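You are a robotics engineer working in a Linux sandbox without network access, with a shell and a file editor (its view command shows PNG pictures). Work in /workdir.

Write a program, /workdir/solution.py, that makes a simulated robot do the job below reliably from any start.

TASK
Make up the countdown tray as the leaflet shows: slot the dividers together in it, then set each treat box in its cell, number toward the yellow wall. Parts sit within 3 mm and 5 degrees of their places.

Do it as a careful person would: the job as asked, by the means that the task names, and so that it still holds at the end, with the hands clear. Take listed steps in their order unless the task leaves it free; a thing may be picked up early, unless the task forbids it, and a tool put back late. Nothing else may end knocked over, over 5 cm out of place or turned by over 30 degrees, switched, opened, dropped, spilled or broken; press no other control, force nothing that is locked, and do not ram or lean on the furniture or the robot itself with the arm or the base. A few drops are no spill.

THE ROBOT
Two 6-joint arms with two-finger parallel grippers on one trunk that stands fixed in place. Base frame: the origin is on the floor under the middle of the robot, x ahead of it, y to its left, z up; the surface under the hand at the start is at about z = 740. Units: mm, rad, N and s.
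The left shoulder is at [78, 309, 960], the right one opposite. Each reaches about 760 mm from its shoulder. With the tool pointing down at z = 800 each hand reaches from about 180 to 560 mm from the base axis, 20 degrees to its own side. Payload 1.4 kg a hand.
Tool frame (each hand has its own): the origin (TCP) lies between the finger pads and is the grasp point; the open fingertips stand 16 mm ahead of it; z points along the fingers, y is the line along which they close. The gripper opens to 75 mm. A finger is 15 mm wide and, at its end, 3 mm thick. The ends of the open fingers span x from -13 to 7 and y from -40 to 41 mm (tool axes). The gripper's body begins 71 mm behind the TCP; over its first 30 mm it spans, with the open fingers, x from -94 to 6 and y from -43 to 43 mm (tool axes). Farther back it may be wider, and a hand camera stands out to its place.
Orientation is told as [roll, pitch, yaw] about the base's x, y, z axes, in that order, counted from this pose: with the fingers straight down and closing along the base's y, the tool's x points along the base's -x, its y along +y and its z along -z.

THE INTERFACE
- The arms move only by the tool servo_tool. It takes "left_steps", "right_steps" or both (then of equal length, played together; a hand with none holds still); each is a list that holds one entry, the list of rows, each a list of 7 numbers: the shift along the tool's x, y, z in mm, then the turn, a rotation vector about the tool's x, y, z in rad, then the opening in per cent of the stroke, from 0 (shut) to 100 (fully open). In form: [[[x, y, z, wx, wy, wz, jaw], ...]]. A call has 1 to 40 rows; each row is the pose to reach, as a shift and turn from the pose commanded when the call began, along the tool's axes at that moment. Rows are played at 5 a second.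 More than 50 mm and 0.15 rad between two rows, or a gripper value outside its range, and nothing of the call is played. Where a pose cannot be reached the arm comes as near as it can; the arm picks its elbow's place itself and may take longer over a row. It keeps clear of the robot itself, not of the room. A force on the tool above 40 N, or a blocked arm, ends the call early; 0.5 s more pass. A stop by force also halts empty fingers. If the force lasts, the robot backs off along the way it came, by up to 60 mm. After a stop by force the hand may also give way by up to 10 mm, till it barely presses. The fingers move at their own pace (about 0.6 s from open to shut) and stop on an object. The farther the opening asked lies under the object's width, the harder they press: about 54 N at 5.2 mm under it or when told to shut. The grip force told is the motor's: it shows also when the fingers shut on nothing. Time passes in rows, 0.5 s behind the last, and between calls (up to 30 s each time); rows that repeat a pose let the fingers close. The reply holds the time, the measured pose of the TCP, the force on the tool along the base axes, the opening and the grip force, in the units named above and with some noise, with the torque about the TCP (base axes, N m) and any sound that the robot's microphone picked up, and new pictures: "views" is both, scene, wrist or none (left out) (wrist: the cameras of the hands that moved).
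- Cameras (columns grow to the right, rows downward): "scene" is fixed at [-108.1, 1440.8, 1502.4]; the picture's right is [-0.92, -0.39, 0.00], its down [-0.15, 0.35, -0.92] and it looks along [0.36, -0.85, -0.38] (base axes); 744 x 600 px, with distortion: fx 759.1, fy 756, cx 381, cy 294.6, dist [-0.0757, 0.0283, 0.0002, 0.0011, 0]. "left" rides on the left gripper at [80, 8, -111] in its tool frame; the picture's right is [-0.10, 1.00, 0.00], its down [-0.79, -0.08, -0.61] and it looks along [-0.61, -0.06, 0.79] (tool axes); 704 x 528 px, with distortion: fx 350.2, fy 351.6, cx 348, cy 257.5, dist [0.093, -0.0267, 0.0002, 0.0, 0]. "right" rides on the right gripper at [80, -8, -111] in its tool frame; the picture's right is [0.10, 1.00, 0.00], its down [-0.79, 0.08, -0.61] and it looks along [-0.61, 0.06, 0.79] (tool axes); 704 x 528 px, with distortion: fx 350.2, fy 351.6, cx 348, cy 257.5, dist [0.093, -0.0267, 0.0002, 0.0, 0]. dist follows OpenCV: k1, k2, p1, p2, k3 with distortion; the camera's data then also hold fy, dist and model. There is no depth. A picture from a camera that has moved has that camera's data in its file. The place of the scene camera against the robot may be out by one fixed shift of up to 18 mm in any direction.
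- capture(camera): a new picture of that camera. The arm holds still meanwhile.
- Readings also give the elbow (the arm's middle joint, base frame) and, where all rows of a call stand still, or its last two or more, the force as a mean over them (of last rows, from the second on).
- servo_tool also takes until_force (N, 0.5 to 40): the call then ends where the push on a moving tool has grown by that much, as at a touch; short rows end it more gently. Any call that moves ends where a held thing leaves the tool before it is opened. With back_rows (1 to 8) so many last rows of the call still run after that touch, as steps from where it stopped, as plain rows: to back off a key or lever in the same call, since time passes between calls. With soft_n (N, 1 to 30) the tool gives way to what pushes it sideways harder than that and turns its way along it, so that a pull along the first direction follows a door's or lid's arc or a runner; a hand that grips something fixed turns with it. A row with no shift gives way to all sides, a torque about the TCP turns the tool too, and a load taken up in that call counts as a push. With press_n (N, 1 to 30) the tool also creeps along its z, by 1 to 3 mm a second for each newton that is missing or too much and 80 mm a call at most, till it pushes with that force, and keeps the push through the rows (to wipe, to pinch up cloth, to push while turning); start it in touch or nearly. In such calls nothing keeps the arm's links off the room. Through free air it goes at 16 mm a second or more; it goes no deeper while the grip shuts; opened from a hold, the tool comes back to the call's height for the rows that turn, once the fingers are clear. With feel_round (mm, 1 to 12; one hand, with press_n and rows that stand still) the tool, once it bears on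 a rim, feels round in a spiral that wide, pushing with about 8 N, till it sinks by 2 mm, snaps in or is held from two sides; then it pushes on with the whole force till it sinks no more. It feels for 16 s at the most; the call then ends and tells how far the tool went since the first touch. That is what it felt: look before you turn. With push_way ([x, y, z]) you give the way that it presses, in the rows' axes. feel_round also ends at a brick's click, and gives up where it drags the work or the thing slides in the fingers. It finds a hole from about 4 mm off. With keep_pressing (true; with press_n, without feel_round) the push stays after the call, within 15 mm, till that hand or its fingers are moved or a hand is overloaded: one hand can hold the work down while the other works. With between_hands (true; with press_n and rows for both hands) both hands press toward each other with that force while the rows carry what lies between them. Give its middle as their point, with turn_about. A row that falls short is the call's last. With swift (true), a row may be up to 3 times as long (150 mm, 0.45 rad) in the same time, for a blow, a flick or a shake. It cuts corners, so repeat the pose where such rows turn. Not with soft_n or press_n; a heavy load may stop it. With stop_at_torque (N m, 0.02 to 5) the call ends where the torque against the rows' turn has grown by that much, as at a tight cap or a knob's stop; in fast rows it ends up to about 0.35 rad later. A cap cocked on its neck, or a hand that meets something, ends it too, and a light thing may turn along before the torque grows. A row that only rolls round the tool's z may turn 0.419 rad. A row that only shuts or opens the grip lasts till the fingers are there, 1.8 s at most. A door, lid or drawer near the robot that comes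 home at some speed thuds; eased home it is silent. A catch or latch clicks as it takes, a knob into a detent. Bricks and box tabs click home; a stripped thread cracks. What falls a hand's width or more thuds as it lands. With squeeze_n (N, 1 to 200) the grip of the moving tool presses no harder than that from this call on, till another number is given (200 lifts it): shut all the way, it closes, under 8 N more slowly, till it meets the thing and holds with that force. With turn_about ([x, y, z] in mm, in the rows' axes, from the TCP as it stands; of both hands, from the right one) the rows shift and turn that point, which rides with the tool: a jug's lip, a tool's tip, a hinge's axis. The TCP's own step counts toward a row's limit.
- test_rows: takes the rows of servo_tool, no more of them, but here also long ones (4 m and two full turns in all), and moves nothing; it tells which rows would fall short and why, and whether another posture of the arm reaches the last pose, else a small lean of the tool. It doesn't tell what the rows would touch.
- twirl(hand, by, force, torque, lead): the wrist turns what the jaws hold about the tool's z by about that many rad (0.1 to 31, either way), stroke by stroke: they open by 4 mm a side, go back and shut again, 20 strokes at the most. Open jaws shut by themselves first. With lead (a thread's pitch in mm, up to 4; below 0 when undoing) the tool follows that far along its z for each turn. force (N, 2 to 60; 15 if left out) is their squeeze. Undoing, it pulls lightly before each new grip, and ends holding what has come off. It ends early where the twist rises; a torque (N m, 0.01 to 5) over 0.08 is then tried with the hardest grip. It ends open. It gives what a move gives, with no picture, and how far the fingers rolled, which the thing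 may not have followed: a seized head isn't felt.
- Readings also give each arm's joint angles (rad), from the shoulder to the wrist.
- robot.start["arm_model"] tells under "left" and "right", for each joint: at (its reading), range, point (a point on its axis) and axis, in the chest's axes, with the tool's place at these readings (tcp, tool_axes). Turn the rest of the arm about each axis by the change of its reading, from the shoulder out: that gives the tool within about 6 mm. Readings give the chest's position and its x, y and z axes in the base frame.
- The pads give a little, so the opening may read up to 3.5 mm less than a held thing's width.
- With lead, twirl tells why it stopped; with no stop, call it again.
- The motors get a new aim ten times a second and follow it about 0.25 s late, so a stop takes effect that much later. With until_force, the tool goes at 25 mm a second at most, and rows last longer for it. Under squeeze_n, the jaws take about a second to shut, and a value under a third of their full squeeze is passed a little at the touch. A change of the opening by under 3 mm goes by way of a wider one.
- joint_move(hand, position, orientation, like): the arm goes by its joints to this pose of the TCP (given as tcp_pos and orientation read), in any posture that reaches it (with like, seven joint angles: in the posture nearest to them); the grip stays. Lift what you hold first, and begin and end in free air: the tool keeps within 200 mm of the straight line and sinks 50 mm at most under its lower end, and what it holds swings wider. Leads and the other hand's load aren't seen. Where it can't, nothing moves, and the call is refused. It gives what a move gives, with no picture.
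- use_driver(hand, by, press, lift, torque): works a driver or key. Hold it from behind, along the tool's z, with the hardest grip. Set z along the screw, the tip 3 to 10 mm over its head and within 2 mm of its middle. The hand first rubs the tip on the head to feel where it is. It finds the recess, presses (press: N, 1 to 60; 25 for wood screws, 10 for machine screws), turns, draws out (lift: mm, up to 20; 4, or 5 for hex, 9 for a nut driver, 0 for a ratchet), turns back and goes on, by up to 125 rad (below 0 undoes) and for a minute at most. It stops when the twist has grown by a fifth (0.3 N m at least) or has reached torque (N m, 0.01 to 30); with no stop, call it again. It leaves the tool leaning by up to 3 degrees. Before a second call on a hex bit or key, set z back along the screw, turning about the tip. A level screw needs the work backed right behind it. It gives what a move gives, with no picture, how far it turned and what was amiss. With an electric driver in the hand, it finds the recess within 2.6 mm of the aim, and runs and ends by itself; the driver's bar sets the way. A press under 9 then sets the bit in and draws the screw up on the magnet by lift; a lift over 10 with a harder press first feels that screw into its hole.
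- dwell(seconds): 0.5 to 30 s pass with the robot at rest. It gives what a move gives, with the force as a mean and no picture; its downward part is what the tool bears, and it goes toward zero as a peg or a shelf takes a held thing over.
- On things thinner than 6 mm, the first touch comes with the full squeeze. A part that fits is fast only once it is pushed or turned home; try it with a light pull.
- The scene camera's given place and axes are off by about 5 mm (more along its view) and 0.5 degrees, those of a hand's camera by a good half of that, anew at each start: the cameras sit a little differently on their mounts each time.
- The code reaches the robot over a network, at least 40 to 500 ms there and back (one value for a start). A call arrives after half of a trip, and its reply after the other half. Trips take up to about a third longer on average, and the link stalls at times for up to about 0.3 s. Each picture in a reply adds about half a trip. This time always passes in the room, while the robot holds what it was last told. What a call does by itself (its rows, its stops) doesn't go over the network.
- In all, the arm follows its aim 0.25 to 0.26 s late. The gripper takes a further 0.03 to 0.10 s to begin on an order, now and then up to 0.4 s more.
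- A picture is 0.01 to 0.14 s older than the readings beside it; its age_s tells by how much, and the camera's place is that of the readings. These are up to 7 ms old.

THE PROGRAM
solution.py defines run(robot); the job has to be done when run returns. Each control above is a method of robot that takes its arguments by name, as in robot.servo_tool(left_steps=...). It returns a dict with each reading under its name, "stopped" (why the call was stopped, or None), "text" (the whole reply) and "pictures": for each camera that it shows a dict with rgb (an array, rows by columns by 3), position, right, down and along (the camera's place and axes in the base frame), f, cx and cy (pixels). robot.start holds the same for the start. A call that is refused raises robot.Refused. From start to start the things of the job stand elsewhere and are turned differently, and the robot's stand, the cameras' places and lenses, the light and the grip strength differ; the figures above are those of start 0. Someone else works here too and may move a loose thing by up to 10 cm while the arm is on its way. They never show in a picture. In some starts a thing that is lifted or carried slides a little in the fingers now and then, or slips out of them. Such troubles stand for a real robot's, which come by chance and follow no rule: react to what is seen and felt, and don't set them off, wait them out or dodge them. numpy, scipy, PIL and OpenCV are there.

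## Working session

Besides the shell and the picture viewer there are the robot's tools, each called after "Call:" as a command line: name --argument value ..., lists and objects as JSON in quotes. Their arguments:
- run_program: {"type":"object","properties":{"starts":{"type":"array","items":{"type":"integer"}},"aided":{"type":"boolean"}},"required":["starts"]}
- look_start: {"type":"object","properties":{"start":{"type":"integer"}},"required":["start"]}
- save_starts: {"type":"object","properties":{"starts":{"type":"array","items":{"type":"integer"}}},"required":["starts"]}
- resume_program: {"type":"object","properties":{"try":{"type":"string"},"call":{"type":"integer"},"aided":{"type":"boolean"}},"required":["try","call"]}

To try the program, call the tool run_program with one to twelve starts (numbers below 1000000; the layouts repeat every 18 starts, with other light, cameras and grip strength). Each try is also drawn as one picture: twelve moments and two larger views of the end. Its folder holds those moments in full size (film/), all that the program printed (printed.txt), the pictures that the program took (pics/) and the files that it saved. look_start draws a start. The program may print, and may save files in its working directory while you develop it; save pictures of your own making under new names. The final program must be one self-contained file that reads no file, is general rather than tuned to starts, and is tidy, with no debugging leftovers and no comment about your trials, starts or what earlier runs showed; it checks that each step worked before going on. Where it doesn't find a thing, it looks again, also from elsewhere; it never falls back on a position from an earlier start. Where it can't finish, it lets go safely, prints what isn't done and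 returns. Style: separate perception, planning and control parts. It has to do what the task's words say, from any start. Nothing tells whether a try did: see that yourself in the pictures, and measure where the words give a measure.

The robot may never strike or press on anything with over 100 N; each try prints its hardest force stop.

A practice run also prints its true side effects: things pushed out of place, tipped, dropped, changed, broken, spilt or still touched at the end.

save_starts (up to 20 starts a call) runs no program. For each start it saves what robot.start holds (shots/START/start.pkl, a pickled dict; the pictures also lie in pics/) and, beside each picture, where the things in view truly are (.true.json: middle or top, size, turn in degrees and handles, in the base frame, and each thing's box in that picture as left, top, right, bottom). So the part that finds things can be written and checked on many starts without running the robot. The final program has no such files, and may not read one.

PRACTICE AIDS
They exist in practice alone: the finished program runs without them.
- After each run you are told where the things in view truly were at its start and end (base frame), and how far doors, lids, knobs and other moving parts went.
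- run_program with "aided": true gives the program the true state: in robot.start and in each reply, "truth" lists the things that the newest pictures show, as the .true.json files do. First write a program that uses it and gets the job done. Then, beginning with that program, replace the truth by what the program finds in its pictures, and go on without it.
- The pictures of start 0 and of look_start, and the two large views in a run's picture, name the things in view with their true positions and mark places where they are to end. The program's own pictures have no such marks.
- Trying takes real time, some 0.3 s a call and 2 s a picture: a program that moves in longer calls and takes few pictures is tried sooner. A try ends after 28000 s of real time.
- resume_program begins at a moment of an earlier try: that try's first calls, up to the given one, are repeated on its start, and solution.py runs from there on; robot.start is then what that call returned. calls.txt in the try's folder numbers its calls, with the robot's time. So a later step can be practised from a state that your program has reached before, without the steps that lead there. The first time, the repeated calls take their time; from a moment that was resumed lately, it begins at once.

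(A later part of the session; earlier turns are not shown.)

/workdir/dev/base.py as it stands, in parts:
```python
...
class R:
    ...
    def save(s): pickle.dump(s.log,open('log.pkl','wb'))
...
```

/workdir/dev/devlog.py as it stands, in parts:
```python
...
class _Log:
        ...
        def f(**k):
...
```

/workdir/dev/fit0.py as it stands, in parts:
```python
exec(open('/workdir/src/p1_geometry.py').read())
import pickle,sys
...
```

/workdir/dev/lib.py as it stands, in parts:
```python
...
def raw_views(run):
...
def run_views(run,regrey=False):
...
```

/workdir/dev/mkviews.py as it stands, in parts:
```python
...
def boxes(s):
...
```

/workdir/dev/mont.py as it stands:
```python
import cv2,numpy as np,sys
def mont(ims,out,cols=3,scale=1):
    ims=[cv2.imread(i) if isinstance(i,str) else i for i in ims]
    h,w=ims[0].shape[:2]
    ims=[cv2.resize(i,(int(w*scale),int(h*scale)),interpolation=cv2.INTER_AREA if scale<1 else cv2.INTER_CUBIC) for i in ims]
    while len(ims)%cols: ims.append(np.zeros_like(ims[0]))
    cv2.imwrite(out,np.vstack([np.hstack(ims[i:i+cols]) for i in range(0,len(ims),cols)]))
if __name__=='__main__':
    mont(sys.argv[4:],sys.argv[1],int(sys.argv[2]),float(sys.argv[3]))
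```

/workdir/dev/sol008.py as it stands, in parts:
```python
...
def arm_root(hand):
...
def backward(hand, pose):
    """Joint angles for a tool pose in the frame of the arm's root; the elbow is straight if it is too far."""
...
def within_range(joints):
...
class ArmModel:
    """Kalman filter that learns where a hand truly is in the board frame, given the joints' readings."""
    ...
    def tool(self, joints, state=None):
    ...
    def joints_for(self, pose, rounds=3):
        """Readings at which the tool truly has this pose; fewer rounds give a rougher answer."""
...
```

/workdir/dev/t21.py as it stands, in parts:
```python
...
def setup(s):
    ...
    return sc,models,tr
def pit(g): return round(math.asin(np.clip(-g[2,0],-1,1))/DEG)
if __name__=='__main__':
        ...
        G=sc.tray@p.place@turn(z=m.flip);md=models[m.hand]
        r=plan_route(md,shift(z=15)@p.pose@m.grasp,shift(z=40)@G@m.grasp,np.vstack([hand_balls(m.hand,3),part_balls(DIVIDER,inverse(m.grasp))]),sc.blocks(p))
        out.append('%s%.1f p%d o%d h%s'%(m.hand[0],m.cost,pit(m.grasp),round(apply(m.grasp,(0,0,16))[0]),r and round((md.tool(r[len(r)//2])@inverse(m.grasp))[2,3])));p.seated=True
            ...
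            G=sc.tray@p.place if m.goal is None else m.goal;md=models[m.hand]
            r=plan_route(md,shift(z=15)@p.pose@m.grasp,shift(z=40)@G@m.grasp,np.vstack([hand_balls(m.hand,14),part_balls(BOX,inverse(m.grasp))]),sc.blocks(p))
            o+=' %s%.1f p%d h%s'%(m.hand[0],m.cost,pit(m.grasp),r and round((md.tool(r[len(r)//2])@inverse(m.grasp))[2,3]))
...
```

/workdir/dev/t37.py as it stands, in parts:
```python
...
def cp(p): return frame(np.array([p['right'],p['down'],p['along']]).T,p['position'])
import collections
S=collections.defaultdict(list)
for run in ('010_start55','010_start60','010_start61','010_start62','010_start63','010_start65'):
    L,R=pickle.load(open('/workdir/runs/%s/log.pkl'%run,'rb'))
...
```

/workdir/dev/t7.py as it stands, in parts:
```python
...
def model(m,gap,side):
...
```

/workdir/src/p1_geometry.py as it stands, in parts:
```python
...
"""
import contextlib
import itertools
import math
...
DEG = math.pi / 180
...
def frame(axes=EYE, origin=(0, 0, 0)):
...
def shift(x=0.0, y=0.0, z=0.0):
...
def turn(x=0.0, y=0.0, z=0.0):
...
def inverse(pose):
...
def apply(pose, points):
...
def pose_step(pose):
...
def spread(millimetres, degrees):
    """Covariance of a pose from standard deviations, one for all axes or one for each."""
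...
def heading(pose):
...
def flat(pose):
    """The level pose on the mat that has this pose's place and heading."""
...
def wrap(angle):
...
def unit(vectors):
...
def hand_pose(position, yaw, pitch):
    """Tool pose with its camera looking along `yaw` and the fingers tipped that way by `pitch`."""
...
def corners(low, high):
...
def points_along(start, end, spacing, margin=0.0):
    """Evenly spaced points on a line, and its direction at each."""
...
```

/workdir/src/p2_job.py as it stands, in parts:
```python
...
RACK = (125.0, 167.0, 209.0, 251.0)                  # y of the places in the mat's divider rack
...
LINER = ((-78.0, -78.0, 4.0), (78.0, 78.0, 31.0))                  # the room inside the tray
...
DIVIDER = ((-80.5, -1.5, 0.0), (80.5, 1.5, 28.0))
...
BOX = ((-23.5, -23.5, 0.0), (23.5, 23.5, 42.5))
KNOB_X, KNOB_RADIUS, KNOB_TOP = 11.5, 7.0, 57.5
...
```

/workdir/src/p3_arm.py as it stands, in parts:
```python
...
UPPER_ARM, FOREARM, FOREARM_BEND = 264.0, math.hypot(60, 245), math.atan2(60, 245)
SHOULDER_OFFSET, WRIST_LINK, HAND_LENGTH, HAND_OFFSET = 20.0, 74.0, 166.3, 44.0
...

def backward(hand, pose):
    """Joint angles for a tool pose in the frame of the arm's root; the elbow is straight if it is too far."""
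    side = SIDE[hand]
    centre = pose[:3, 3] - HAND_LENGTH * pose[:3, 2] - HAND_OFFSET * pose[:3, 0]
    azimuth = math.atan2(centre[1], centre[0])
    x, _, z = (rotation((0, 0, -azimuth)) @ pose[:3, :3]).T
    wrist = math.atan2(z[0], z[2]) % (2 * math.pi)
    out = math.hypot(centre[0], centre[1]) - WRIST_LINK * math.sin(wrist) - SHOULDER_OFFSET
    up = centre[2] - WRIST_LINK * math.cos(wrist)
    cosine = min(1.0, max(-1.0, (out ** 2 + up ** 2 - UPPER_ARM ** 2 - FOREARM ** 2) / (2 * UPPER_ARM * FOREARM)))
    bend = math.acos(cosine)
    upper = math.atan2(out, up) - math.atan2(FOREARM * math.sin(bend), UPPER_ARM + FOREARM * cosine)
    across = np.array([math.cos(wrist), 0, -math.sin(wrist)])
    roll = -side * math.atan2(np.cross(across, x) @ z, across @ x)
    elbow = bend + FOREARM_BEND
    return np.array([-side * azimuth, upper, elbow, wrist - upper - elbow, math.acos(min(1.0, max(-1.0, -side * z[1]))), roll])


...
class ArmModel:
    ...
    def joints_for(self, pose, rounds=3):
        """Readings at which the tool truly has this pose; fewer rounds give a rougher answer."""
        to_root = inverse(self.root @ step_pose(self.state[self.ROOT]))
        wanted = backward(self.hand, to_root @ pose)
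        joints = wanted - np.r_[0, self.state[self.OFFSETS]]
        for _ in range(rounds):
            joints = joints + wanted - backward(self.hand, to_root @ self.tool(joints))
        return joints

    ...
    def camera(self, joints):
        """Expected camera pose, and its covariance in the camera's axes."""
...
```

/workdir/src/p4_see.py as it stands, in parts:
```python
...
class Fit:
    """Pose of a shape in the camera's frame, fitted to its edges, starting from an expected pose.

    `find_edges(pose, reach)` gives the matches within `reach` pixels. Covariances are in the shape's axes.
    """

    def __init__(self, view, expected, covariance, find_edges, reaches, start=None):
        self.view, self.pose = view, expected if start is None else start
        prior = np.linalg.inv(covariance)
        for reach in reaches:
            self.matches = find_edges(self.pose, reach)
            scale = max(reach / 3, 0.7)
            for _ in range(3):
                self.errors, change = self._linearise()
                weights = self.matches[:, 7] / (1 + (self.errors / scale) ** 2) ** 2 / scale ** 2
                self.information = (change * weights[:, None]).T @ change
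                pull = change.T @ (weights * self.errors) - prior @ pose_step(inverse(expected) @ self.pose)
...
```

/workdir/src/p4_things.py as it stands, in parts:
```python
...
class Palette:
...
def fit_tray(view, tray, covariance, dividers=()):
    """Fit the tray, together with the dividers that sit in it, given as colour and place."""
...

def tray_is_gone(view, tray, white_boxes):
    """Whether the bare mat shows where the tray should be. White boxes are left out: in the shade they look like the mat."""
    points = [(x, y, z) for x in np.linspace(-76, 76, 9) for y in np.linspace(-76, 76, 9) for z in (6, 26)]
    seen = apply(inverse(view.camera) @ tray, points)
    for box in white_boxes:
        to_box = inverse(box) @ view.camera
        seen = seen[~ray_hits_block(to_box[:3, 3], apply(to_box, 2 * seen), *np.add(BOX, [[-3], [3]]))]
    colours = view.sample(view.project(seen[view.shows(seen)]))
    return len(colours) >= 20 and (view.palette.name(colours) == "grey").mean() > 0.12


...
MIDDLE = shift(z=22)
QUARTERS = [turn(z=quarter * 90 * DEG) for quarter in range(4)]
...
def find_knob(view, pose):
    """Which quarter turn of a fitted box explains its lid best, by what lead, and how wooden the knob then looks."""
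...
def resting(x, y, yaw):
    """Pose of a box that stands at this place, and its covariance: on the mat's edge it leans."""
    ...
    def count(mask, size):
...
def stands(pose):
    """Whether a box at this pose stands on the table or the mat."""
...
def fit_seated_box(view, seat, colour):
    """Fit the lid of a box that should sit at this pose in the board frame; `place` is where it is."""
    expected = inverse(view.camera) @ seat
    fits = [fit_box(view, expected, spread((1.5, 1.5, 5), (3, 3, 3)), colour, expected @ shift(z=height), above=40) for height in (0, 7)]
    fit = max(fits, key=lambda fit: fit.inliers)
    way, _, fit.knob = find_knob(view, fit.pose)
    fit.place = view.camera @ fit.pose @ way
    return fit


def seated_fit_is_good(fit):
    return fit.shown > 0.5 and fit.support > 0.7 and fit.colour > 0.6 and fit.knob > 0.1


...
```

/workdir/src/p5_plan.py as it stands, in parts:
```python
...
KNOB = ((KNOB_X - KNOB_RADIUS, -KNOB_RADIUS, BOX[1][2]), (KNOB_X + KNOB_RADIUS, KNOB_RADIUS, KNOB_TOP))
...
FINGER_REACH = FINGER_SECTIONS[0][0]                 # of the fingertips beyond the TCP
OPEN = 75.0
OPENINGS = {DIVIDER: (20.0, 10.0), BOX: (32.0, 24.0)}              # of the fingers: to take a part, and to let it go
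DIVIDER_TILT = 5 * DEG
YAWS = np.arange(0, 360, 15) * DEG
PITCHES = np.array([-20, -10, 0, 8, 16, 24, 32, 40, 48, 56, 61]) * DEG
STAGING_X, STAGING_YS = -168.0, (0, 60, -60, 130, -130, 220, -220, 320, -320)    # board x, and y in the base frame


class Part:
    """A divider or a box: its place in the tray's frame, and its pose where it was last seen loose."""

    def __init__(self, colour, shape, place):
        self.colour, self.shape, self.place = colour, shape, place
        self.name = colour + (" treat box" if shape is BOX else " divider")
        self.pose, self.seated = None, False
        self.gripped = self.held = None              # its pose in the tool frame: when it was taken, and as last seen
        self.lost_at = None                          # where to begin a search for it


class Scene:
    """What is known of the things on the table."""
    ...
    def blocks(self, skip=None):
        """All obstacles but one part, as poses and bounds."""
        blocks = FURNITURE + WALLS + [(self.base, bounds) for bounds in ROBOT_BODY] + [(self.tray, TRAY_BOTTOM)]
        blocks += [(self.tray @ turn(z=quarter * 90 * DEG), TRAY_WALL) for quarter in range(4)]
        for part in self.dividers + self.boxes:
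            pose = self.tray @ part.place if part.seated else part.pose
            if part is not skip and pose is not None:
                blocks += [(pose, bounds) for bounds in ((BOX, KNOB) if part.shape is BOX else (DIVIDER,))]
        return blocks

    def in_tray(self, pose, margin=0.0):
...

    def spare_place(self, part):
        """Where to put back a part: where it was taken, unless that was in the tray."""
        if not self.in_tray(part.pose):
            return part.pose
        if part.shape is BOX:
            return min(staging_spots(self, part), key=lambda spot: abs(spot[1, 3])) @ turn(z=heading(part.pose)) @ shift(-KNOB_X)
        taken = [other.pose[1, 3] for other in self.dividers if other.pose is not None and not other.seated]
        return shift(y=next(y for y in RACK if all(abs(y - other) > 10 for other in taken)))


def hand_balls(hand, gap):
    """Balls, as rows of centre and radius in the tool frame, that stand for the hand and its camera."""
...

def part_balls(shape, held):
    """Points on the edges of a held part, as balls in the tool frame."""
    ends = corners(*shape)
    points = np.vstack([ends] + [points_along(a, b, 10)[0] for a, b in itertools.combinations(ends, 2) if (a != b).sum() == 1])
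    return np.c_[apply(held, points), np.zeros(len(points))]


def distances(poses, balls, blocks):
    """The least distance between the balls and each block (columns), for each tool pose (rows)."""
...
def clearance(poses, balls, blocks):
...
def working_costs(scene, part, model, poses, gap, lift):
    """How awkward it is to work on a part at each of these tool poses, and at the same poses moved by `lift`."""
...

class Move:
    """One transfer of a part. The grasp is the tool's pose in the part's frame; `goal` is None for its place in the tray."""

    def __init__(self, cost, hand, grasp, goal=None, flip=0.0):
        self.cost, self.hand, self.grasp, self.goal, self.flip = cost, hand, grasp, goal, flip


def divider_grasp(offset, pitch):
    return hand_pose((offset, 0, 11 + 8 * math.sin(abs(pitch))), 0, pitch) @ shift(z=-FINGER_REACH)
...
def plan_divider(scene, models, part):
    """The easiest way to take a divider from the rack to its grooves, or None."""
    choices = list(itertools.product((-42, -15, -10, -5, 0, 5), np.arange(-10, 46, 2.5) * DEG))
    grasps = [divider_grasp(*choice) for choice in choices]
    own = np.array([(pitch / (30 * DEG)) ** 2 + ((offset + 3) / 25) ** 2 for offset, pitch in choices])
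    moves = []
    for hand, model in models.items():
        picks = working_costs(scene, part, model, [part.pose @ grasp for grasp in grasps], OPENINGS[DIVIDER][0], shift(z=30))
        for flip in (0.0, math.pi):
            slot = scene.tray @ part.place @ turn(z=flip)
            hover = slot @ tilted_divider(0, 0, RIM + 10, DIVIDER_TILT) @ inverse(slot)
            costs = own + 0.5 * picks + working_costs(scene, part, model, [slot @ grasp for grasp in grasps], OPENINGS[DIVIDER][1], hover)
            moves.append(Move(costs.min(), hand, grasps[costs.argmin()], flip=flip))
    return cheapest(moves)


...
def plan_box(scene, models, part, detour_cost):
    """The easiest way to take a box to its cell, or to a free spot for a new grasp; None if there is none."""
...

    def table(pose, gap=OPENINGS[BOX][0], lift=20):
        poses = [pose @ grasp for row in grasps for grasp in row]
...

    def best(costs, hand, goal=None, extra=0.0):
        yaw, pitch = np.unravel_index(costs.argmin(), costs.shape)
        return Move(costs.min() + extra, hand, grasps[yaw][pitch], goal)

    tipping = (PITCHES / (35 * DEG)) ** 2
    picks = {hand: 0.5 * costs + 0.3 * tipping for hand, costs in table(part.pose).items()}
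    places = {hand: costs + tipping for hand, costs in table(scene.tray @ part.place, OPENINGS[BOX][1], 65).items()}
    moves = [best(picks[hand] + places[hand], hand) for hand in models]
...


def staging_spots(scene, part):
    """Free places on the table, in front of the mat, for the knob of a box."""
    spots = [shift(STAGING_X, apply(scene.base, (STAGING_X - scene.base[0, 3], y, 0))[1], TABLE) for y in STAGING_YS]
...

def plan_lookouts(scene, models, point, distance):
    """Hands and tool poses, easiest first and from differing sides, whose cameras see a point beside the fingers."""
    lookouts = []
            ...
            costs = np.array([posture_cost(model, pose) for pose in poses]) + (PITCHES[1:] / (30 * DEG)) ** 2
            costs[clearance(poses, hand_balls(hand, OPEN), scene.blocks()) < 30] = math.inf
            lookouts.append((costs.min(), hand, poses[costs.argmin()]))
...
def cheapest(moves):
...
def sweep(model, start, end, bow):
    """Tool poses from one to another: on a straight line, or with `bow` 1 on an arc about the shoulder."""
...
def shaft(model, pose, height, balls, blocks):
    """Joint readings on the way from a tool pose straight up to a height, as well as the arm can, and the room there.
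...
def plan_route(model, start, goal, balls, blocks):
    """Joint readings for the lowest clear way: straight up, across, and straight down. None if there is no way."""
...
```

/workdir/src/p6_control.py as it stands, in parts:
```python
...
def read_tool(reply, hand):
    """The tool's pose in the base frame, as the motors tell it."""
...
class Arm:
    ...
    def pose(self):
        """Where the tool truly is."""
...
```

View /workdir/pics/a.png

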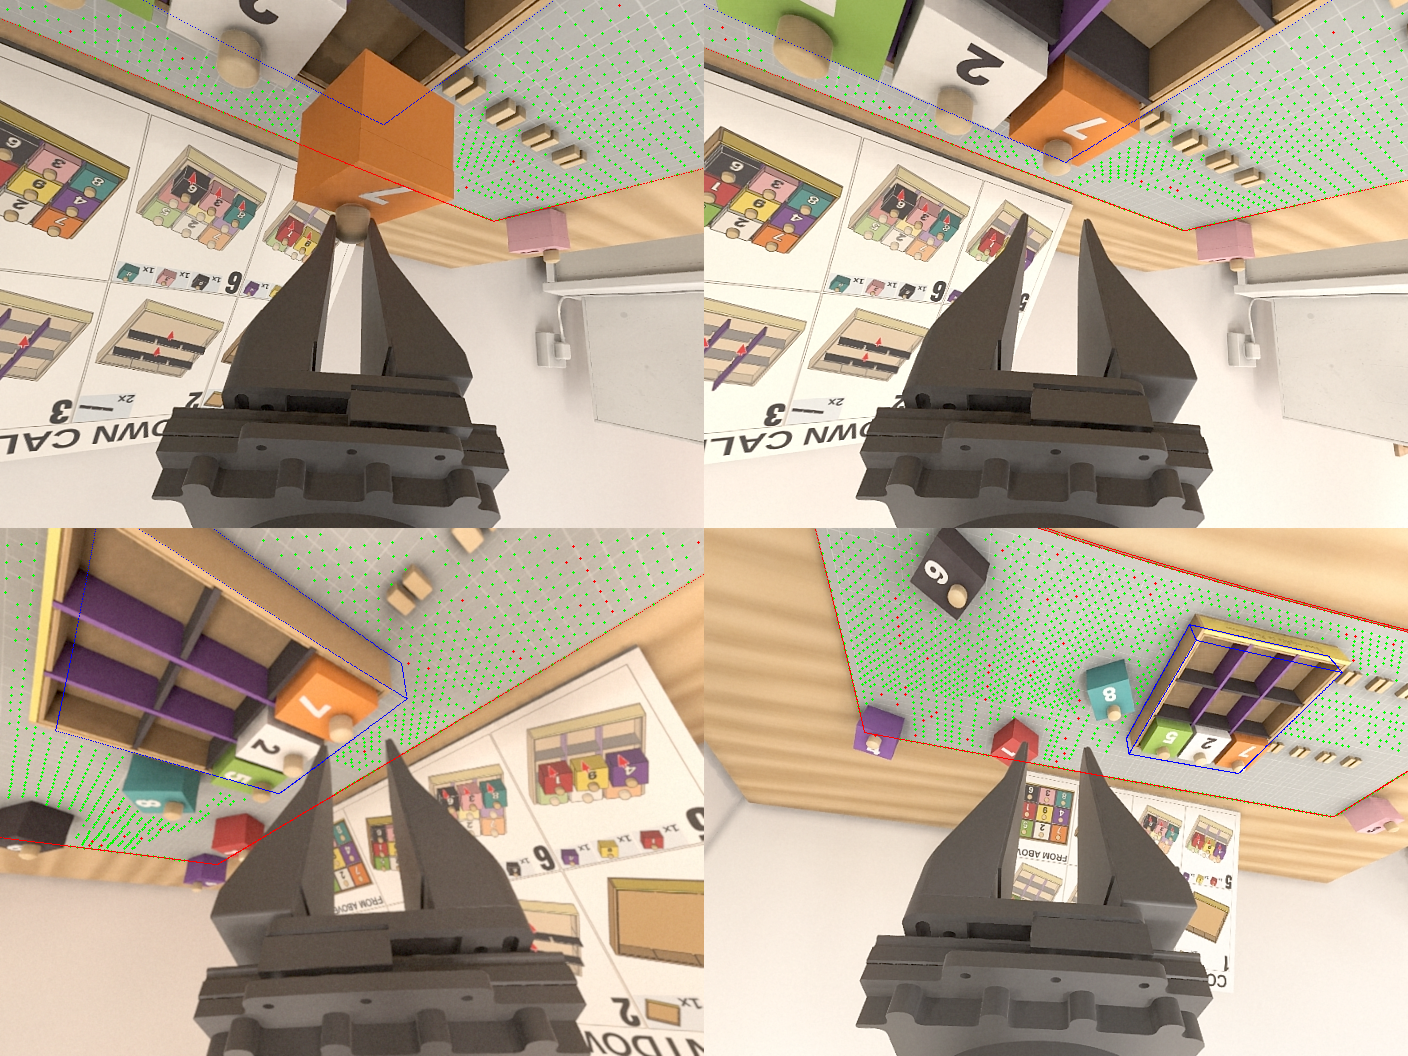

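```bash
cd /workdir && cat >> dev/lib.py <<'E'
def run_log(run): return pickle.load(open(glob.glob('/workdir/runs/%s*'%run)[0]+'/log.pkl','rb'))[0]
def state_at(o):
    sc=Scene();sc.tray=o['tray'];sc.base=o['base']
    for p,d in zip(sc.dividers+sc.boxes,o['parts']): p.__dict__.update({k:x for k,x in d.items() if k!='shape'})
    m=ArmModel(o['h'],o['mount']);m.__dict__.update(o['model']);return sc,m
def joints_at(L,i,h): return backward(h,inverse(arm_root(h))@read_tool(L[i][2],h))
E
cat > dev/t46.py <<'E'
exec(open('/workdir/dev/lib.py').read())
def why(m,start,goal,balls,blocks):
    print('start',start[:3,3],m.joints_for(start),'goal',goal[:3,3],m.joints_for(goal))
    lowest=min(start[2,3],goal[2,3])
    if np.linalg.norm((goal - start)[:2, 3]) > 150: lowest = max(lowest, KNOB_TOP + 10 - (balls[:, :3] @ start[2, :3] - balls[:, 3]).min())
    for height,bow in itertools.product(lowest+np.arange(0,181,36),(0,1)):
        poses = sweep(m, *(shift(z=max(0, height - pose[2, 3])) @ pose for pose in (start, goal)), bow)
        path = np.array([within_range(m.joints_for(pose, rounds=1)) for pose in poses])
        (up, ru), (down, rd) = (shaft(m, pose, height, balls, blocks) for pose in (start, goal))
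        D=distances([m.tool(j) for j in path],balls,blocks);k=np.unravel_index(D.argmin(),D.shape)
        print('  h%.0f bow%d room %.1f at %d/%d block %d up %.1f down %.1f diff %.2f'%(height,bow,D.min(),k[0],len(path),k[1],ru,rd,np.abs(np.diff(path,axis=0)).max()))
o=raw_views('013_start92')[208];L=run_log('013_start92');sc,m=state_at(o);p=[b for b in sc.boxes if b.colour=='red'][0]
start=m.tool(joints_at(L,212,o['h']));goal=shift(z=16)@sc.spare_place(p)@inverse(p.held)
why(m,start,goal,np.vstack([hand_balls(o['h'],14),part_balls(BOX,p.held)]),sc.blocks(p))
o=raw_views('013_start95')[238];L=run_log('013_start95');sc,m=state_at(o);p=[b for b in sc.boxes if b.colour=='pink'][0]
start=m.tool(joints_at(L,242,o['h']));held=inverse(start)@p.pose;goal=sc.tray@p.place@shift(z=BOX[1][2]+9)@inverse(held)
why(m,start,goal,np.vstack([hand_balls(o['h'],14),part_balls(BOX,held)]),sc.blocks(p))
E
python dev/t46.py
```

```text
start [ 21.79 -50.65 108.9 ] [0.55 0.99 0.86 0.95 2.05 0.98] goal [ 134.57 -230.05   75.74] [ 0.09  1.23  0.55  0.82  1.38 -0.35]
  h128 bow0 room 0.0 at 9/10 block 0 up inf down 0.0 diff 0.25
  h128 bow1 room 0.0 at 9/10 block 0 up inf down 0.0 diff 0.21
  h164 bow0 room 25.9 at 9/10 block 0 up inf down 0.0 diff 0.23
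  h164 bow1 room 25.9 at 9/10 block 0 up inf down 0.0 diff 0.20
  h200 bow0 room 37.0 at 7/10 block 31 up 43.0 down 0.0 diff 0.18
  h200 bow1 room 18.5 at 5/10 block 32 up 43.0 down 0.0 diff 0.17
  h236 bow0 room 48.3 at 5/10 block 32 up 41.6 down 0.0 diff 0.17
  h236 bow1 room 44.5 at 5/10 block 32 up 41.6 down 0.0 diff 0.16
  h272 bow0 room 74.5 at 6/10 block 32 up 46.9 down 0.0 diff 0.17
  h272 bow1 room 70.4 at 6/10 block 32 up 46.9 down 0.0 diff 0.16
  h308 bow0 room 99.2 at 6/10 block 32 up 46.6 down 0.0 diff 0.17
  h308 bow1 room 95.0 at 6/10 block 32 up 46.6 down 0.0 diff 0.16
start [145.94  62.85  59.2 ] [0.17 1.21 0.67 0.62 1.65 0.04] goal [-41.21   1.28 114.74] [0.38 0.42 1.84 0.25 1.66 0.06]
  h127 bow0 room 0.0 at 0/7 block 9 up 0.0 down inf diff 0.51
  h127 bow1 room 0.0 at 0/7 block 9 up 0.0 down inf diff 0.49
  h163 bow0 room 3.8 at 0/7 block 22 up 0.0 down inf diff 0.34
  h163 bow1 room 3.8 at 0/7 block 22 up 0.0 down inf diff 0.33
  h199 bow0 room 32.3 at 0/7 block 22 up 0.0 down inf diff 0.51
  h199 bow1 room 32.3 at 0/7 block 22 up 0.0 down inf diff 0.49
  h235 bow0 room 59.2 at 0/7 block 22 up 0.0 down inf diff 0.34
  h235 bow1 room 59.2 at 0/7 block 22 up 0.0 down inf diff 0.36
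  h271 bow0 room 83.7 at 0/7 block 22 up 0.0 down inf diff 0.34
  h271 bow1 room 83.7 at 0/7 block 22 up 0.0 down inf diff 0.30
  h307 bow0 room 106.1 at 0/7 block 22 up 0.0 down inf diff 0.34
  h307 bow1 room 106.1 at 0/7 block 22 up 0.0 down inf diff 0.30
```

```bash
cd /workdir && python - <<'E'
import re
p='src/p3_arm.py';s=open(p).read()
s=s.replace('''def backward(hand, pose):
    """Joint angles for a tool pose in the frame of the arm's root; the elbow is straight if it is too far."""''','''def backward(hand, pose, least_bend=0.0):
    """Joint angles for a tool pose in the frame of the arm's root; one that is too far is drawn in at its height."""''')
s=s.replace('''    up = centre[2] - WRIST_LINK * math.cos(wrist)
''','''    up = centre[2] - WRIST_LINK * math.cos(wrist)
    out = min(out, math.sqrt(max(UPPER_ARM ** 2 + FOREARM ** 2 + 2 * UPPER_ARM * FOREARM * math.cos(least_bend) - up ** 2, 0)))
''')
s=s.replace("wanted = backward(self.hand, to_root @ pose)","wanted = backward(self.hand, to_root @ pose, least_bend=0.2)")
open(p,'w').write(s)
E
python dev/t46.py | grep -v "h2[0-9][0-9]\|h30"
cat > dev/t47.py <<'E'
exec(open('/workdir/dev/lib.py').read())
rng=np.random.default_rng(0);R=[]
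for run in sys.argv[1:]:
    V=run_views(run)
    for i,v in V.items():
        if not v.on_board: continue
        seated=[(p['colour'],p['place']) for p in v.parts[:4] if p['seated']]
        for k,d in enumerate([(0,0,0),(5,0,0),(-5,0,0),(12,0,0),(-8,10,5)]):
            t=shift(d[0],d[1])@v.tray@turn(z=d[2]*DEG)
            a=fit_tray(v,t,spread((1,1,.1),(.05,.05,.5)),seated);b=fit_tray(v,t,spread((12,12,.1),(.05,.05,6)),seated)
            e=lambda f:np.abs((apply(flat(v.camera@f.pose),corners(*LINER))-apply(v.tray,corners(*LINER)))).max()
            R.append((int(run[-2:]),i,v.caller=='hover',k,a.inliers,e(a),b.inliers,e(b),np.sqrt(np.diag(b.covariance))[:2].max()))
np.save('/tmp/t47_%s.npy'%sys.argv[1],np.array(R))
E
(python dev/t47.py 013_start95 013_start98 011_start72 & python dev/t47.py 013_start91 013_start105 011_start73; wait)
python - <<'E'
import numpy as np,glob
np.set_printoptions(precision=1,suppress=True,linewidth=200)
R=np.vstack([np.load(f) for f in glob.glob('/tmp/t47_*.npy')])
for k in range(5):
    r=R[R[:,3]==k];r=r[(r[:,4]>=15)|(r[:,6]>=15)]
    for m,c in ((1.0,0),(1.1,15),(1.2,25)):
        w=(r[:,6]>m*r[:,4]+c)&(r[:,6]>=60)
        print(k,len(r),'near ok',((r[:,5]<2)&(r[:,4]>=60)).sum(),'rule',m,c,'wins',w.sum(),'right',(w&(r[:,7]<2)).sum(),'wrong',(w&(r[:,7]>=2)).sum())
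r=R[R[:,3]==0];print(r[(r[:,6]>r[:,4])&(r[:,7]>2)&(r[:,6]>=50)])
E
```

```text
start [ 21.79 -50.65 108.9 ] [0.55 0.99 0.86 0.95 2.05 0.98] goal [ 134.57 -230.05   75.74] [ 0.09  1.23  0.55  0.82  1.38 -0.35]
  h128 bow0 room 11.1 at 3/10 block 32 up inf down 94.9 diff 0.19
  h128 bow1 room 10.9 at 2/10 block 18 up inf down 94.9 diff 0.18
  h164 bow0 room 45.3 at 2/10 block 18 up inf down 94.9 diff 0.17
  h164 bow1 room 43.7 at 2/10 block 18 up inf down 94.9 diff 0.17
start [145.94  62.85  59.2 ] [0.17 1.21 0.67 0.62 1.65 0.04] goal [-41.21   1.28 114.74] [0.38 0.42 1.84 0.25 1.66 0.06]
  h127 bow0 room 6.0 at 3/7 block 28 up 33.5 down inf diff 0.41
  h127 bow1 room 6.0 at 2/7 block 22 up 33.5 down inf diff 0.39
  h163 bow0 room 42.0 at 3/7 block 28 up 33.9 down inf diff 0.33
  h163 bow1 room 42.0 at 2/7 block 22 up 33.9 down inf diff 0.33
  h199 bow0 room 78.0 at 0/7 block 22 up 33.8 down inf diff 0.41
  h199 bow1 room 77.9 at 1/7 block 22 up 33.8 down inf diff 0.38
0 293 near ok 265 rule 1.0 0 wins 55 right 47 wrong 8
0 293 near ok 265 rule 1.1 15 wins 0 right 0 wrong 0
0 293 near ok 265 rule 1.2 25 wins 0 right 0 wrong 0
1 293 near ok 2 rule 1.0 0 wins 237 right 210 wrong 27
1 293 near ok 2 rule 1.1 15 wins 187 right 184 wrong 3
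1 293 near ok 2 rule 1.2 25 wins 150 right 148 wrong 2
2 293 near ok 2 rule 1.0 0 wins 251 right 231 wrong 20
2 293 near ok 2 rule 1.1 15 wins 227 right 221 wrong 6
2 293 near ok 2 rule 1.2 25 wins 182 right 181 wrong 1
3 292 near ok 0 rule 1.0 0 wins 235 right 180 wrong 55
3 292 near ok 0 rule 1.1 15 wins 183 right 174 wrong 9
3 292 near ok 0 rule 1.2 25 wins 165 right 163 wrong 2
4 287 near ok 0 rule 1.0 0 wins 244 right 215 wrong 29
4 287 near ok 0 rule 1.1 15 wins 244 right 215 wrong 29
4 287 near ok 0 rule 1.2 25 wins 244 right 215 wrong 29
[[ 95.  291.    0.    0.  126.    0.  146.    5.8   0.1]
 [ 95.  293.    0.    0.   72.    0.1  93.    7.3   0.4]
 [ 72.  293.    0.    0.   33.    0.2  50.   19.1   0.6]
 [ 91.  240.    0.    0.   61.    0.   73.    7.5   0.4]
 [  5.  181.    0.    0.  100.    0.3 106.    2.1   1.2]
 [  5.  221.    0.    0.   81.    0.2  98.   17.9   0.5]
 [ 73.  125.    1.    0.   98.    0.  101.    3.1   0.3]
 [ 73.  150.    0.    0.   91.    0.1  98.    4.2   0.3]
 [ 73.  237.    0.    0.   68.    0.1  84.    7.    0.5]]
```

```bash
cd /workdir && cat > dev/t48.py <<'E'
exec(open('/workdir/dev/lib.py').read())
R=[]
for run in sys.argv[1:]:
    V=run_views(run)
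    for i,v in V.items():
        if not v.on_board or v.caller not in ('place_box','search_views'): continue
        for p in v.parts[4:]:
            if p['seated']:
                seat=v.tray@p['place'];f=fit_seated_box(v,seat,p['colour'])
                if f.shown>.4 and f.support>.7 and f.colour>.6:
                    way,lead,knob=find_knob(v,f.pose);e=pose_step(inverse(seat)@f.place)
                    R.append((abs(e[5])>.5,lead,knob,f.shown))
                    if abs(e[5])>.5 or knob<.1: print(run[-2:],i,p['colour'],round(e[5]/DEG),'lead %.2f knob %.2f shown %.2f'%(lead,knob,f.shown))
R=np.array(R);print(len(R),np.percentile(R[R[:,0]==0,1],[5,10,25,50]))
E
(python dev/t48.py 013_start95 013_start98 011_start72 011_start76 & python dev/t48.py 013_start91 013_start105 011_start73; wait) | cut -c1-60 | tail -60
```

```text
91 167 orange 180 lead 0.30 knob 0.23 shown 0.47
91 221 white 0 lead 0.48 knob 0.00 shown 0.48
91 221 red 0 lead 0.34 knob 0.00 shown 0.53
91 236 black 0 lead 0.44 knob 0.00 shown 0.44
91 238 orange -180 lead 0.16 knob 0.23 shown 0.69
05 148 green 0 lead 0.00 knob 0.00 shown 0.54
05 163 orange 0 lead 0.13 knob 0.00 shown 0.47
05 192 red 0 lead 0.00 knob 0.00 shown 0.54
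05 221 orange 0 lead 0.28 knob 0.00 shown 0.62
05 248 red 0 lead 0.27 knob 0.00 shown 0.69
73 163 orange 0 lead 0.06 knob 0.00 shown 0.47
73 218 orange -180 lead 0.18 knob 0.22 shown 0.59
73 233 black 0 lead 0.15 knob 0.00 shown 0.44
73 235 orange 1 lead 0.03 knob 0.00 shown 0.66
144 [0.28 0.48 0.79 1.13]
95 236 white 0 lead 0.42 knob 0.00 shown 0.50
98 210 yellow 0 lead 0.16 knob 0.00 shown 0.62
98 236 white 0 lead 0.12 knob 0.00 shown 0.72
98 262 white 0 lead 0.12 knob 0.00 shown 0.47
76 250 white 0 lead 0.61 knob 0.00 shown 0.59
172 [0.54 0.65 0.89 1.2 ]
```

```bash
cd /workdir && cp -r src /tmp/src_before_recovery && python - <<'E'
def edit(p,*pairs):
    s=open(p).read()
    for a,b in pairs:
        assert s.count(a)==1,(p,a,s.count(a));s=s.replace(a,b)
    open(p,'w').write(s)
edit('src/p1_geometry.py',("import contextlib\n","import collections\nimport contextlib\n"))
edit('src/p4_see.py',('''Covariances are in the shape's axes.
    """

''','''Covariances are in the shape's axes.
    """

    sure = True                                      # False where the picture leaves open which way up the shape lies

'''))
edit('src/p4_things.py',
('''def tray_is_gone(''','''def follow_tray(view, tray, dividers):
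    """Fit the tray at about this pose; it counts as pushed aside only if that explains far more edges."""
    stayed = fit_tray(view, tray, spread((1, 1, 0.1), (0.05, 0.05, 0.5)), dividers)
    pushed = fit_tray(view, tray, spread((12, 12, 0.1), (0.05, 0.05, 6)), dividers)
    return pushed if pushed.inliers > 1.2 * stayed.inliers + 25 else stayed


def tray_is_gone('''),
('''    way, _, fit.knob = find_knob(view, fit.pose)
    fit.place = view.camera @ fit.pose @ way
''','''    way, lead, fit.knob = find_knob(view, fit.pose)
    fit.place = view.camera @ fit.pose @ (way if lead > 0.6 else QUARTERS[0])
'''),
("return fit.shown > 0.5 and fit.support > 0.7 and fit.colour > 0.6 and fit.knob > 0.1","return fit.shown > 0.4 and fit.support > 0.7 and fit.colour > 0.6"))
edit('src/p5_plan.py',
('''OPENINGS = {DIVIDER: (20.0, 10.0), BOX: (32.0, 24.0)}              # of the fingers: to take a part, and to let it go
''',''),
('''STAGING_X, STAGING_YS =''','''BODY_ANGLES = np.arange(30, 151, 15) * DEG           # between the fingers and the lid's axis
STAGING_X, STAGING_YS ='''),
('''

class Part:''','''
# A way to hold a part: how far the fingers open to take it and to let it go, between which values they read
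# when they hold it, and which point of the part they centre as they close.
Grip = collections.namedtuple("Grip", "opening release gaps centre")
ON_DIVIDER = Grip(20.0, 10.0, (0.8, 4.5), (0, 0, 20))
ON_KNOB = Grip(32.0, 24.0, (9.0, 17.0), (KNOB_X, 0, 50))
ON_BODY = Grip(68.0, 68.0, (42.0, 49.0), (0, 0, 22))

# One transfer of a part. The grasp is the tool's pose in the part's frame, `goal` is None for its place in the tray,
# and `flip` is the turn with which a divider goes there.
Move = collections.namedtuple("Move", "cost hand grip grasp goal flip", defaults=(None, 0.0))


class Part:'''),
('''        self.pose, self.seated = None, False
        self.gripped''','''        self.solids = (BOX, KNOB) if shape is BOX else (DIVIDER,)
        self.pose, self.seated = None, False
        self.grip = None
        self.gripped'''),
("for bounds in ((BOX, KNOB) if part.shape is BOX else (DIVIDER,))]","for bounds in part.solids]"),
('''    def spare_place(self, part):
        """Where to put back a part: where it was taken, unless that was in the tray."""
        if not self.in_tray(part.pose):
            return part.pose
        if part.shape is BOX:
            return min(staging_spots(self, part), key=lambda spot: abs(spot[1, 3])) @ turn(z=heading(part.pose)) @ shift(-KNOB_X)
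        taken = [other.pose[1, 3] for other in self.dividers if other.pose is not None and not other.seated]
        return shift(y=next(y for y in RACK if all(abs(y - other) > 10 for other in taken)))
''','''    def spare_places(self, part):
        """Where a held part can be put back, best first: where it was taken, if it stood there, or on a free place."""
        if part.grip is ON_BODY:
            return [part.pose]
        if part.grip is ON_KNOB:
            spots = sorted(staging_spots(self, part), key=lambda spot: abs(spot[1, 3] - part.pose[1, 3]))
            free = [spot @ turn(z=heading(part.pose)) @ shift(-KNOB_X) for spot in spots]
        else:
            taken = [other.pose[1, 3] for other in self.dividers if other.pose is not None and not other.seated]
            free = [shift(y=y) for y in RACK if all(abs(y - other) > 10 for other in taken)]
        return ([part.pose] if stands(part.pose) and not self.in_tray(part.pose) else []) + free
'''),
('''def part_balls(shape, held):
    """Points on the edges of a held part, as balls in the tool frame."""
    ends = corners(*shape)
    points = np.vstack([ends] + [points_along(a, b, 10)[0] for a, b in itertools.combinations(ends, 2) if (a != b).sum() == 1])
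    return np.c_[apply(held, points), np.zeros(len(points))]
''','''def part_balls(part):
    """Points on the edges of a held part, as balls in the tool frame."""
    edges = [points_along(a, b, 10)[0] for a, b in itertools.combinations(corners(*part.shape), 2) if (a != b).sum() == 1]
    points = np.vstack(edges + [corners(*solid) for solid in part.solids])
    return np.c_[apply(part.held, points), np.zeros(len(points))]
'''),
('''class Move:
    """One transfer of a part. The grasp is the tool's pose in the part's frame; `goal` is None for its place in the tray."""

    def __init__(self, cost, hand, grasp, goal=None, flip=0.0):
        self.cost, self.hand, self.grasp, self.goal, self.flip = cost, hand, grasp, goal, flip


''',''),
("OPENINGS[DIVIDER][0]","ON_DIVIDER.opening"),("OPENINGS[DIVIDER][1]","ON_DIVIDER.release"),
("Move(costs.min(), hand, grasps[costs.argmin()], flip=flip)","Move(costs.min(), hand, ON_DIVIDER, grasps[costs.argmin()], flip=flip)"),
("OPENINGS[BOX][0]","ON_KNOB.opening"),("OPENINGS[BOX][1]","ON_KNOB.release"),
("Move(costs.min() + extra, hand, grasps[yaw][pitch], goal)","Move(costs.min() + extra, hand, ON_KNOB, grasps[yaw][pitch], goal)"),
('''def staging_spots(scene, part):
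    """Free places on the table, in front of the mat, for the knob of a box."""''','''def plan_righting(scene, models, part):
    """The easiest way to stand up a fallen box by its body, or else to lay it down better turned for that; or None."""
    way = max(QUARTERS, key=lambda way: (part.pose @ way)[2, 0])     # with this turn, the box's x points up
    grasps = [way @ MIDDLE @ turn(y=angle) @ hand_pose((0, 0, 8), yaw, 0) @ shift(z=-FINGER_REACH)
              for angle in BODY_ANGLES for yaw in (0, math.pi)]

    def table(poses):
        """Costs by hand, by pose of the box and by grasp."""
        tools = [pose @ grasp for pose in poses for grasp in grasps]
        costs = [working_costs(scene, part, model, tools, ON_BODY.opening, shift(z=30)) for model in models.values()]
        return np.reshape(costs, (len(models), len(poses), len(grasps)))

    spots = [spot @ turn(z=yaw) for spot in staging_spots(scene, part) for yaw in YAWS[::2]]
    if not spots:
        return None
    standing = [spot @ inverse(way) for spot in spots]
    lying = [spot @ shift(z=BOX[1][0]) @ turn(y=-90 * DEG) @ inverse(way @ MIDDLE) for spot in spots]
    stand, lie = table(standing), table(lying)
    onward = (lie + stand.min(1, keepdims=True)).min((0, 2))
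    onward = np.minimum(onward, [30 + 10 * abs(heading(spot)) for spot in spots])        # else its lid had best face the robot
    costs = table([part.pose]) + np.concatenate([stand, 0.5 * lie + onward[:, None] + 1], 1)
    hand, goal, grasp = np.unravel_index(costs.argmin(), costs.shape)
    return cheapest([Move(costs.min(), list(models)[hand], ON_BODY, grasps[grasp], (standing + lying)[goal])])


def staging_spots(scene, part):
    """Free places on the table in front of the mat, where a box can be set down for a new grasp."""'''),
('''def plan_lookouts(scene, models, point, distance):
    """Hands and tool poses, easiest first and from differing sides, whose cameras see a point beside the fingers."""''',
'''def plan_lookouts(scene, models, point, distance, axis):
    """Hands and tool poses, best first and from differing sides, that see a point, rather along this axis if there is one."""'''),
('''            costs[clearance(poses, hand_balls(hand, OPEN)''','''            costs += [6 * (1 - abs(unit(point - (pose @ model.mount)[:3, 3]) @ axis)) for pose in poses]
            costs[clearance(poses, hand_balls(hand, OPEN)'''))
E
sed -i 's/part_balls(DIVIDER,inverse(m.grasp))/pb(p,m)/; s/part_balls(BOX,inverse(m.grasp))/pb(p,m)/; s/^def pit(g)/def pb(p,m): p.held=inverse(m.grasp);return part_balls(p)\ndef pit(g)/' dev/t21.py
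cat > dev/t49.py <<'E'
exec(open('/workdir/dev/t21.py').read().split("if __name__")[0])
rng=np.random.default_rng(int(sys.argv[1]))
for n in range(14):
    s=int(rng.integers(18));sc,models,tr=setup(s)
    for p in sc.dividers: p.seated=True
    k=int(rng.integers(9))
    for p in sc.boxes[:k]: p.seated=True
    p=sc.boxes[k]
    if p.pose is None: continue
    xy=p.pose[:2,3]*rng.uniform(.6,1)
    if np.abs(xy).max()<130: xy=p.pose[:2,3]
    yaw=rng.uniform(-np.pi,np.pi);z=resting(*xy,0)[0][2,3]
    p.pose=shift(*xy,z+23.5)@turn(z=yaw)@turn(y=-90*DEG)@turn(z=rng.integers(4)*90*DEG)@inverse(MIDDLE)
    o='%d %s base %s lid %d:'%(s,p.colour,(xy+tr).round(),round(wrap(yaw+np.pi)/DEG));t0=time.time()
    for j in range(4):
        m=plan_righting(sc,models,p)
        if m is None: o+=' NONE';break
        md=models[m.hand];r=plan_route(md,p.pose@m.grasp,shift(z=16)@m.goal@m.grasp,np.vstack([hand_balls(m.hand,47),pb(p,m)]),sc.blocks(p))
        o+=' | %s%.1f a%d tilt %d>%d route %s'%(m.hand[0],m.cost,round(math.acos(-m.grasp[2,2])/DEG),round(math.acos(-(p.pose@m.grasp)[2,2])/DEG),round(math.acos(-(m.goal@m.grasp)[2,2])/DEG),r and len(r))
        p.pose=m.goal
        if stands(p.pose): o+=' UP';break
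    print(o,'%.0fs'%(time.time()-t0))
E
(python dev/t49.py 1 & python dev/t49.py 2; wait) 2>&1 | tail -30
```

```text
15 orange base [ 594. -187.] lid -67: NONE 1s
1 red base [ 524. -303.] lid 68: | r3.2 a90 tilt 0>0 route 12 | r1.3 a45 tilt 45>45 route 21 UP 2s
15 green base [ 468. -111.] lid -123: | r1.3 a45 tilt 45>45 route 21 UP 1s
10 orange base [ 550. -162.] lid -119: | r2.1 a45 tilt 45>45 route 21 UP 1s
17 red base [ 514. -378.] lid -12: | r2.6 a120 tilt 30>30 route 23 | l1.2 a45 tilt 45>45 route 29 UP 2s
12 red base [ 454. -141.] lid 125: | r4.4 a105 tilt 15>15 route 29 | r1.1 a45 tilt 45>45 route 33 UP 2s
10 yellow base [633. 166.] lid -81: NONE 1s
5 teal base [ 671. -138.] lid -110: NONE 1s
12 green base [633. -14.] lid 73: NONE 1s
15 yellow base [505. 492.] lid -128: | l1.2 a45 tilt 45>45 route 21 UP 1s
8 red base [ 426. -189.] lid -146: | r1.6 a45 tilt 45>45 route 21 UP 1s
15 white base [342. 152.] lid -139: | r2.6 a60 tilt 30>30 route 7 | r1.2 a45 tilt 45>45 route 21 UP 2s
1 pink base [377. 108.] lid -111: | r1.1 a45 tilt 45>45 route 34 UP 1s
6 black base [646. -60.] lid 36: | r2.8 a135 tilt 45>45 route 17 | l1.3 a45 tilt 45>45 route 33 UP 2s
8 yellow base [667. 305.] lid 52: | l3.4 a135 tilt 45>45 route 23 | r1.2 a45 tilt 45>45 route 29 UP 2s
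17 orange base [614. -24.] lid -62: NONE 1s
4 red base [ 501. -195.] lid 10: | r2.7 a120 tilt 30>30 route 16 | l1.3 a45 tilt 45>45 route 29 UP 2s
13 pink base [458. 271.] lid -76: | l2.9 a90 tilt 0>0 route 30 | l1.0 a45 tilt 45>45 route 33 UP 2s
2 orange base [ 568. -408.] lid 48: | r3.0 a120 tilt 30>30 route 22 | l1.2 a45 tilt 45>45 route 29 UP 2s
7 teal base [574. -69.] lid -90: | r1.8 a45 tilt 45>45 route 34 UP 1s
1 orange base [ 336. -230.] lid -7: | r2.9 a90 tilt 0>0 route 19 | r1.3 a45 tilt 45>45 route 21 UP 2s
17 green base [ 610. -264.] lid 100: NONE 1s
13 white base [666.  62.] lid -174: NONE 1s
2 red base [ 649. -223.] lid -139: | r1.4 a45 tilt 45>45 route 33 UP 1s
13 teal base [ 525. -111.] lid -170: | r1.1 a45 tilt 45>45 route 27 UP 1s
8 red base [ 420. -200.] lid -53: | l2.6 a135 tilt 45>45 route 7 | r1.2 a45 tilt 45>45 route 29 UP 2s
3 purple base [ 403. -194.] lid -58: | r1.5 a45 tilt 45>45 route 29 UP 1s
9 black base [ 657. -273.] lid 53: | r3.6 a135 tilt 45>45 route 15 | l1.3 a45 tilt 45>45 route 37 UP 2s
```

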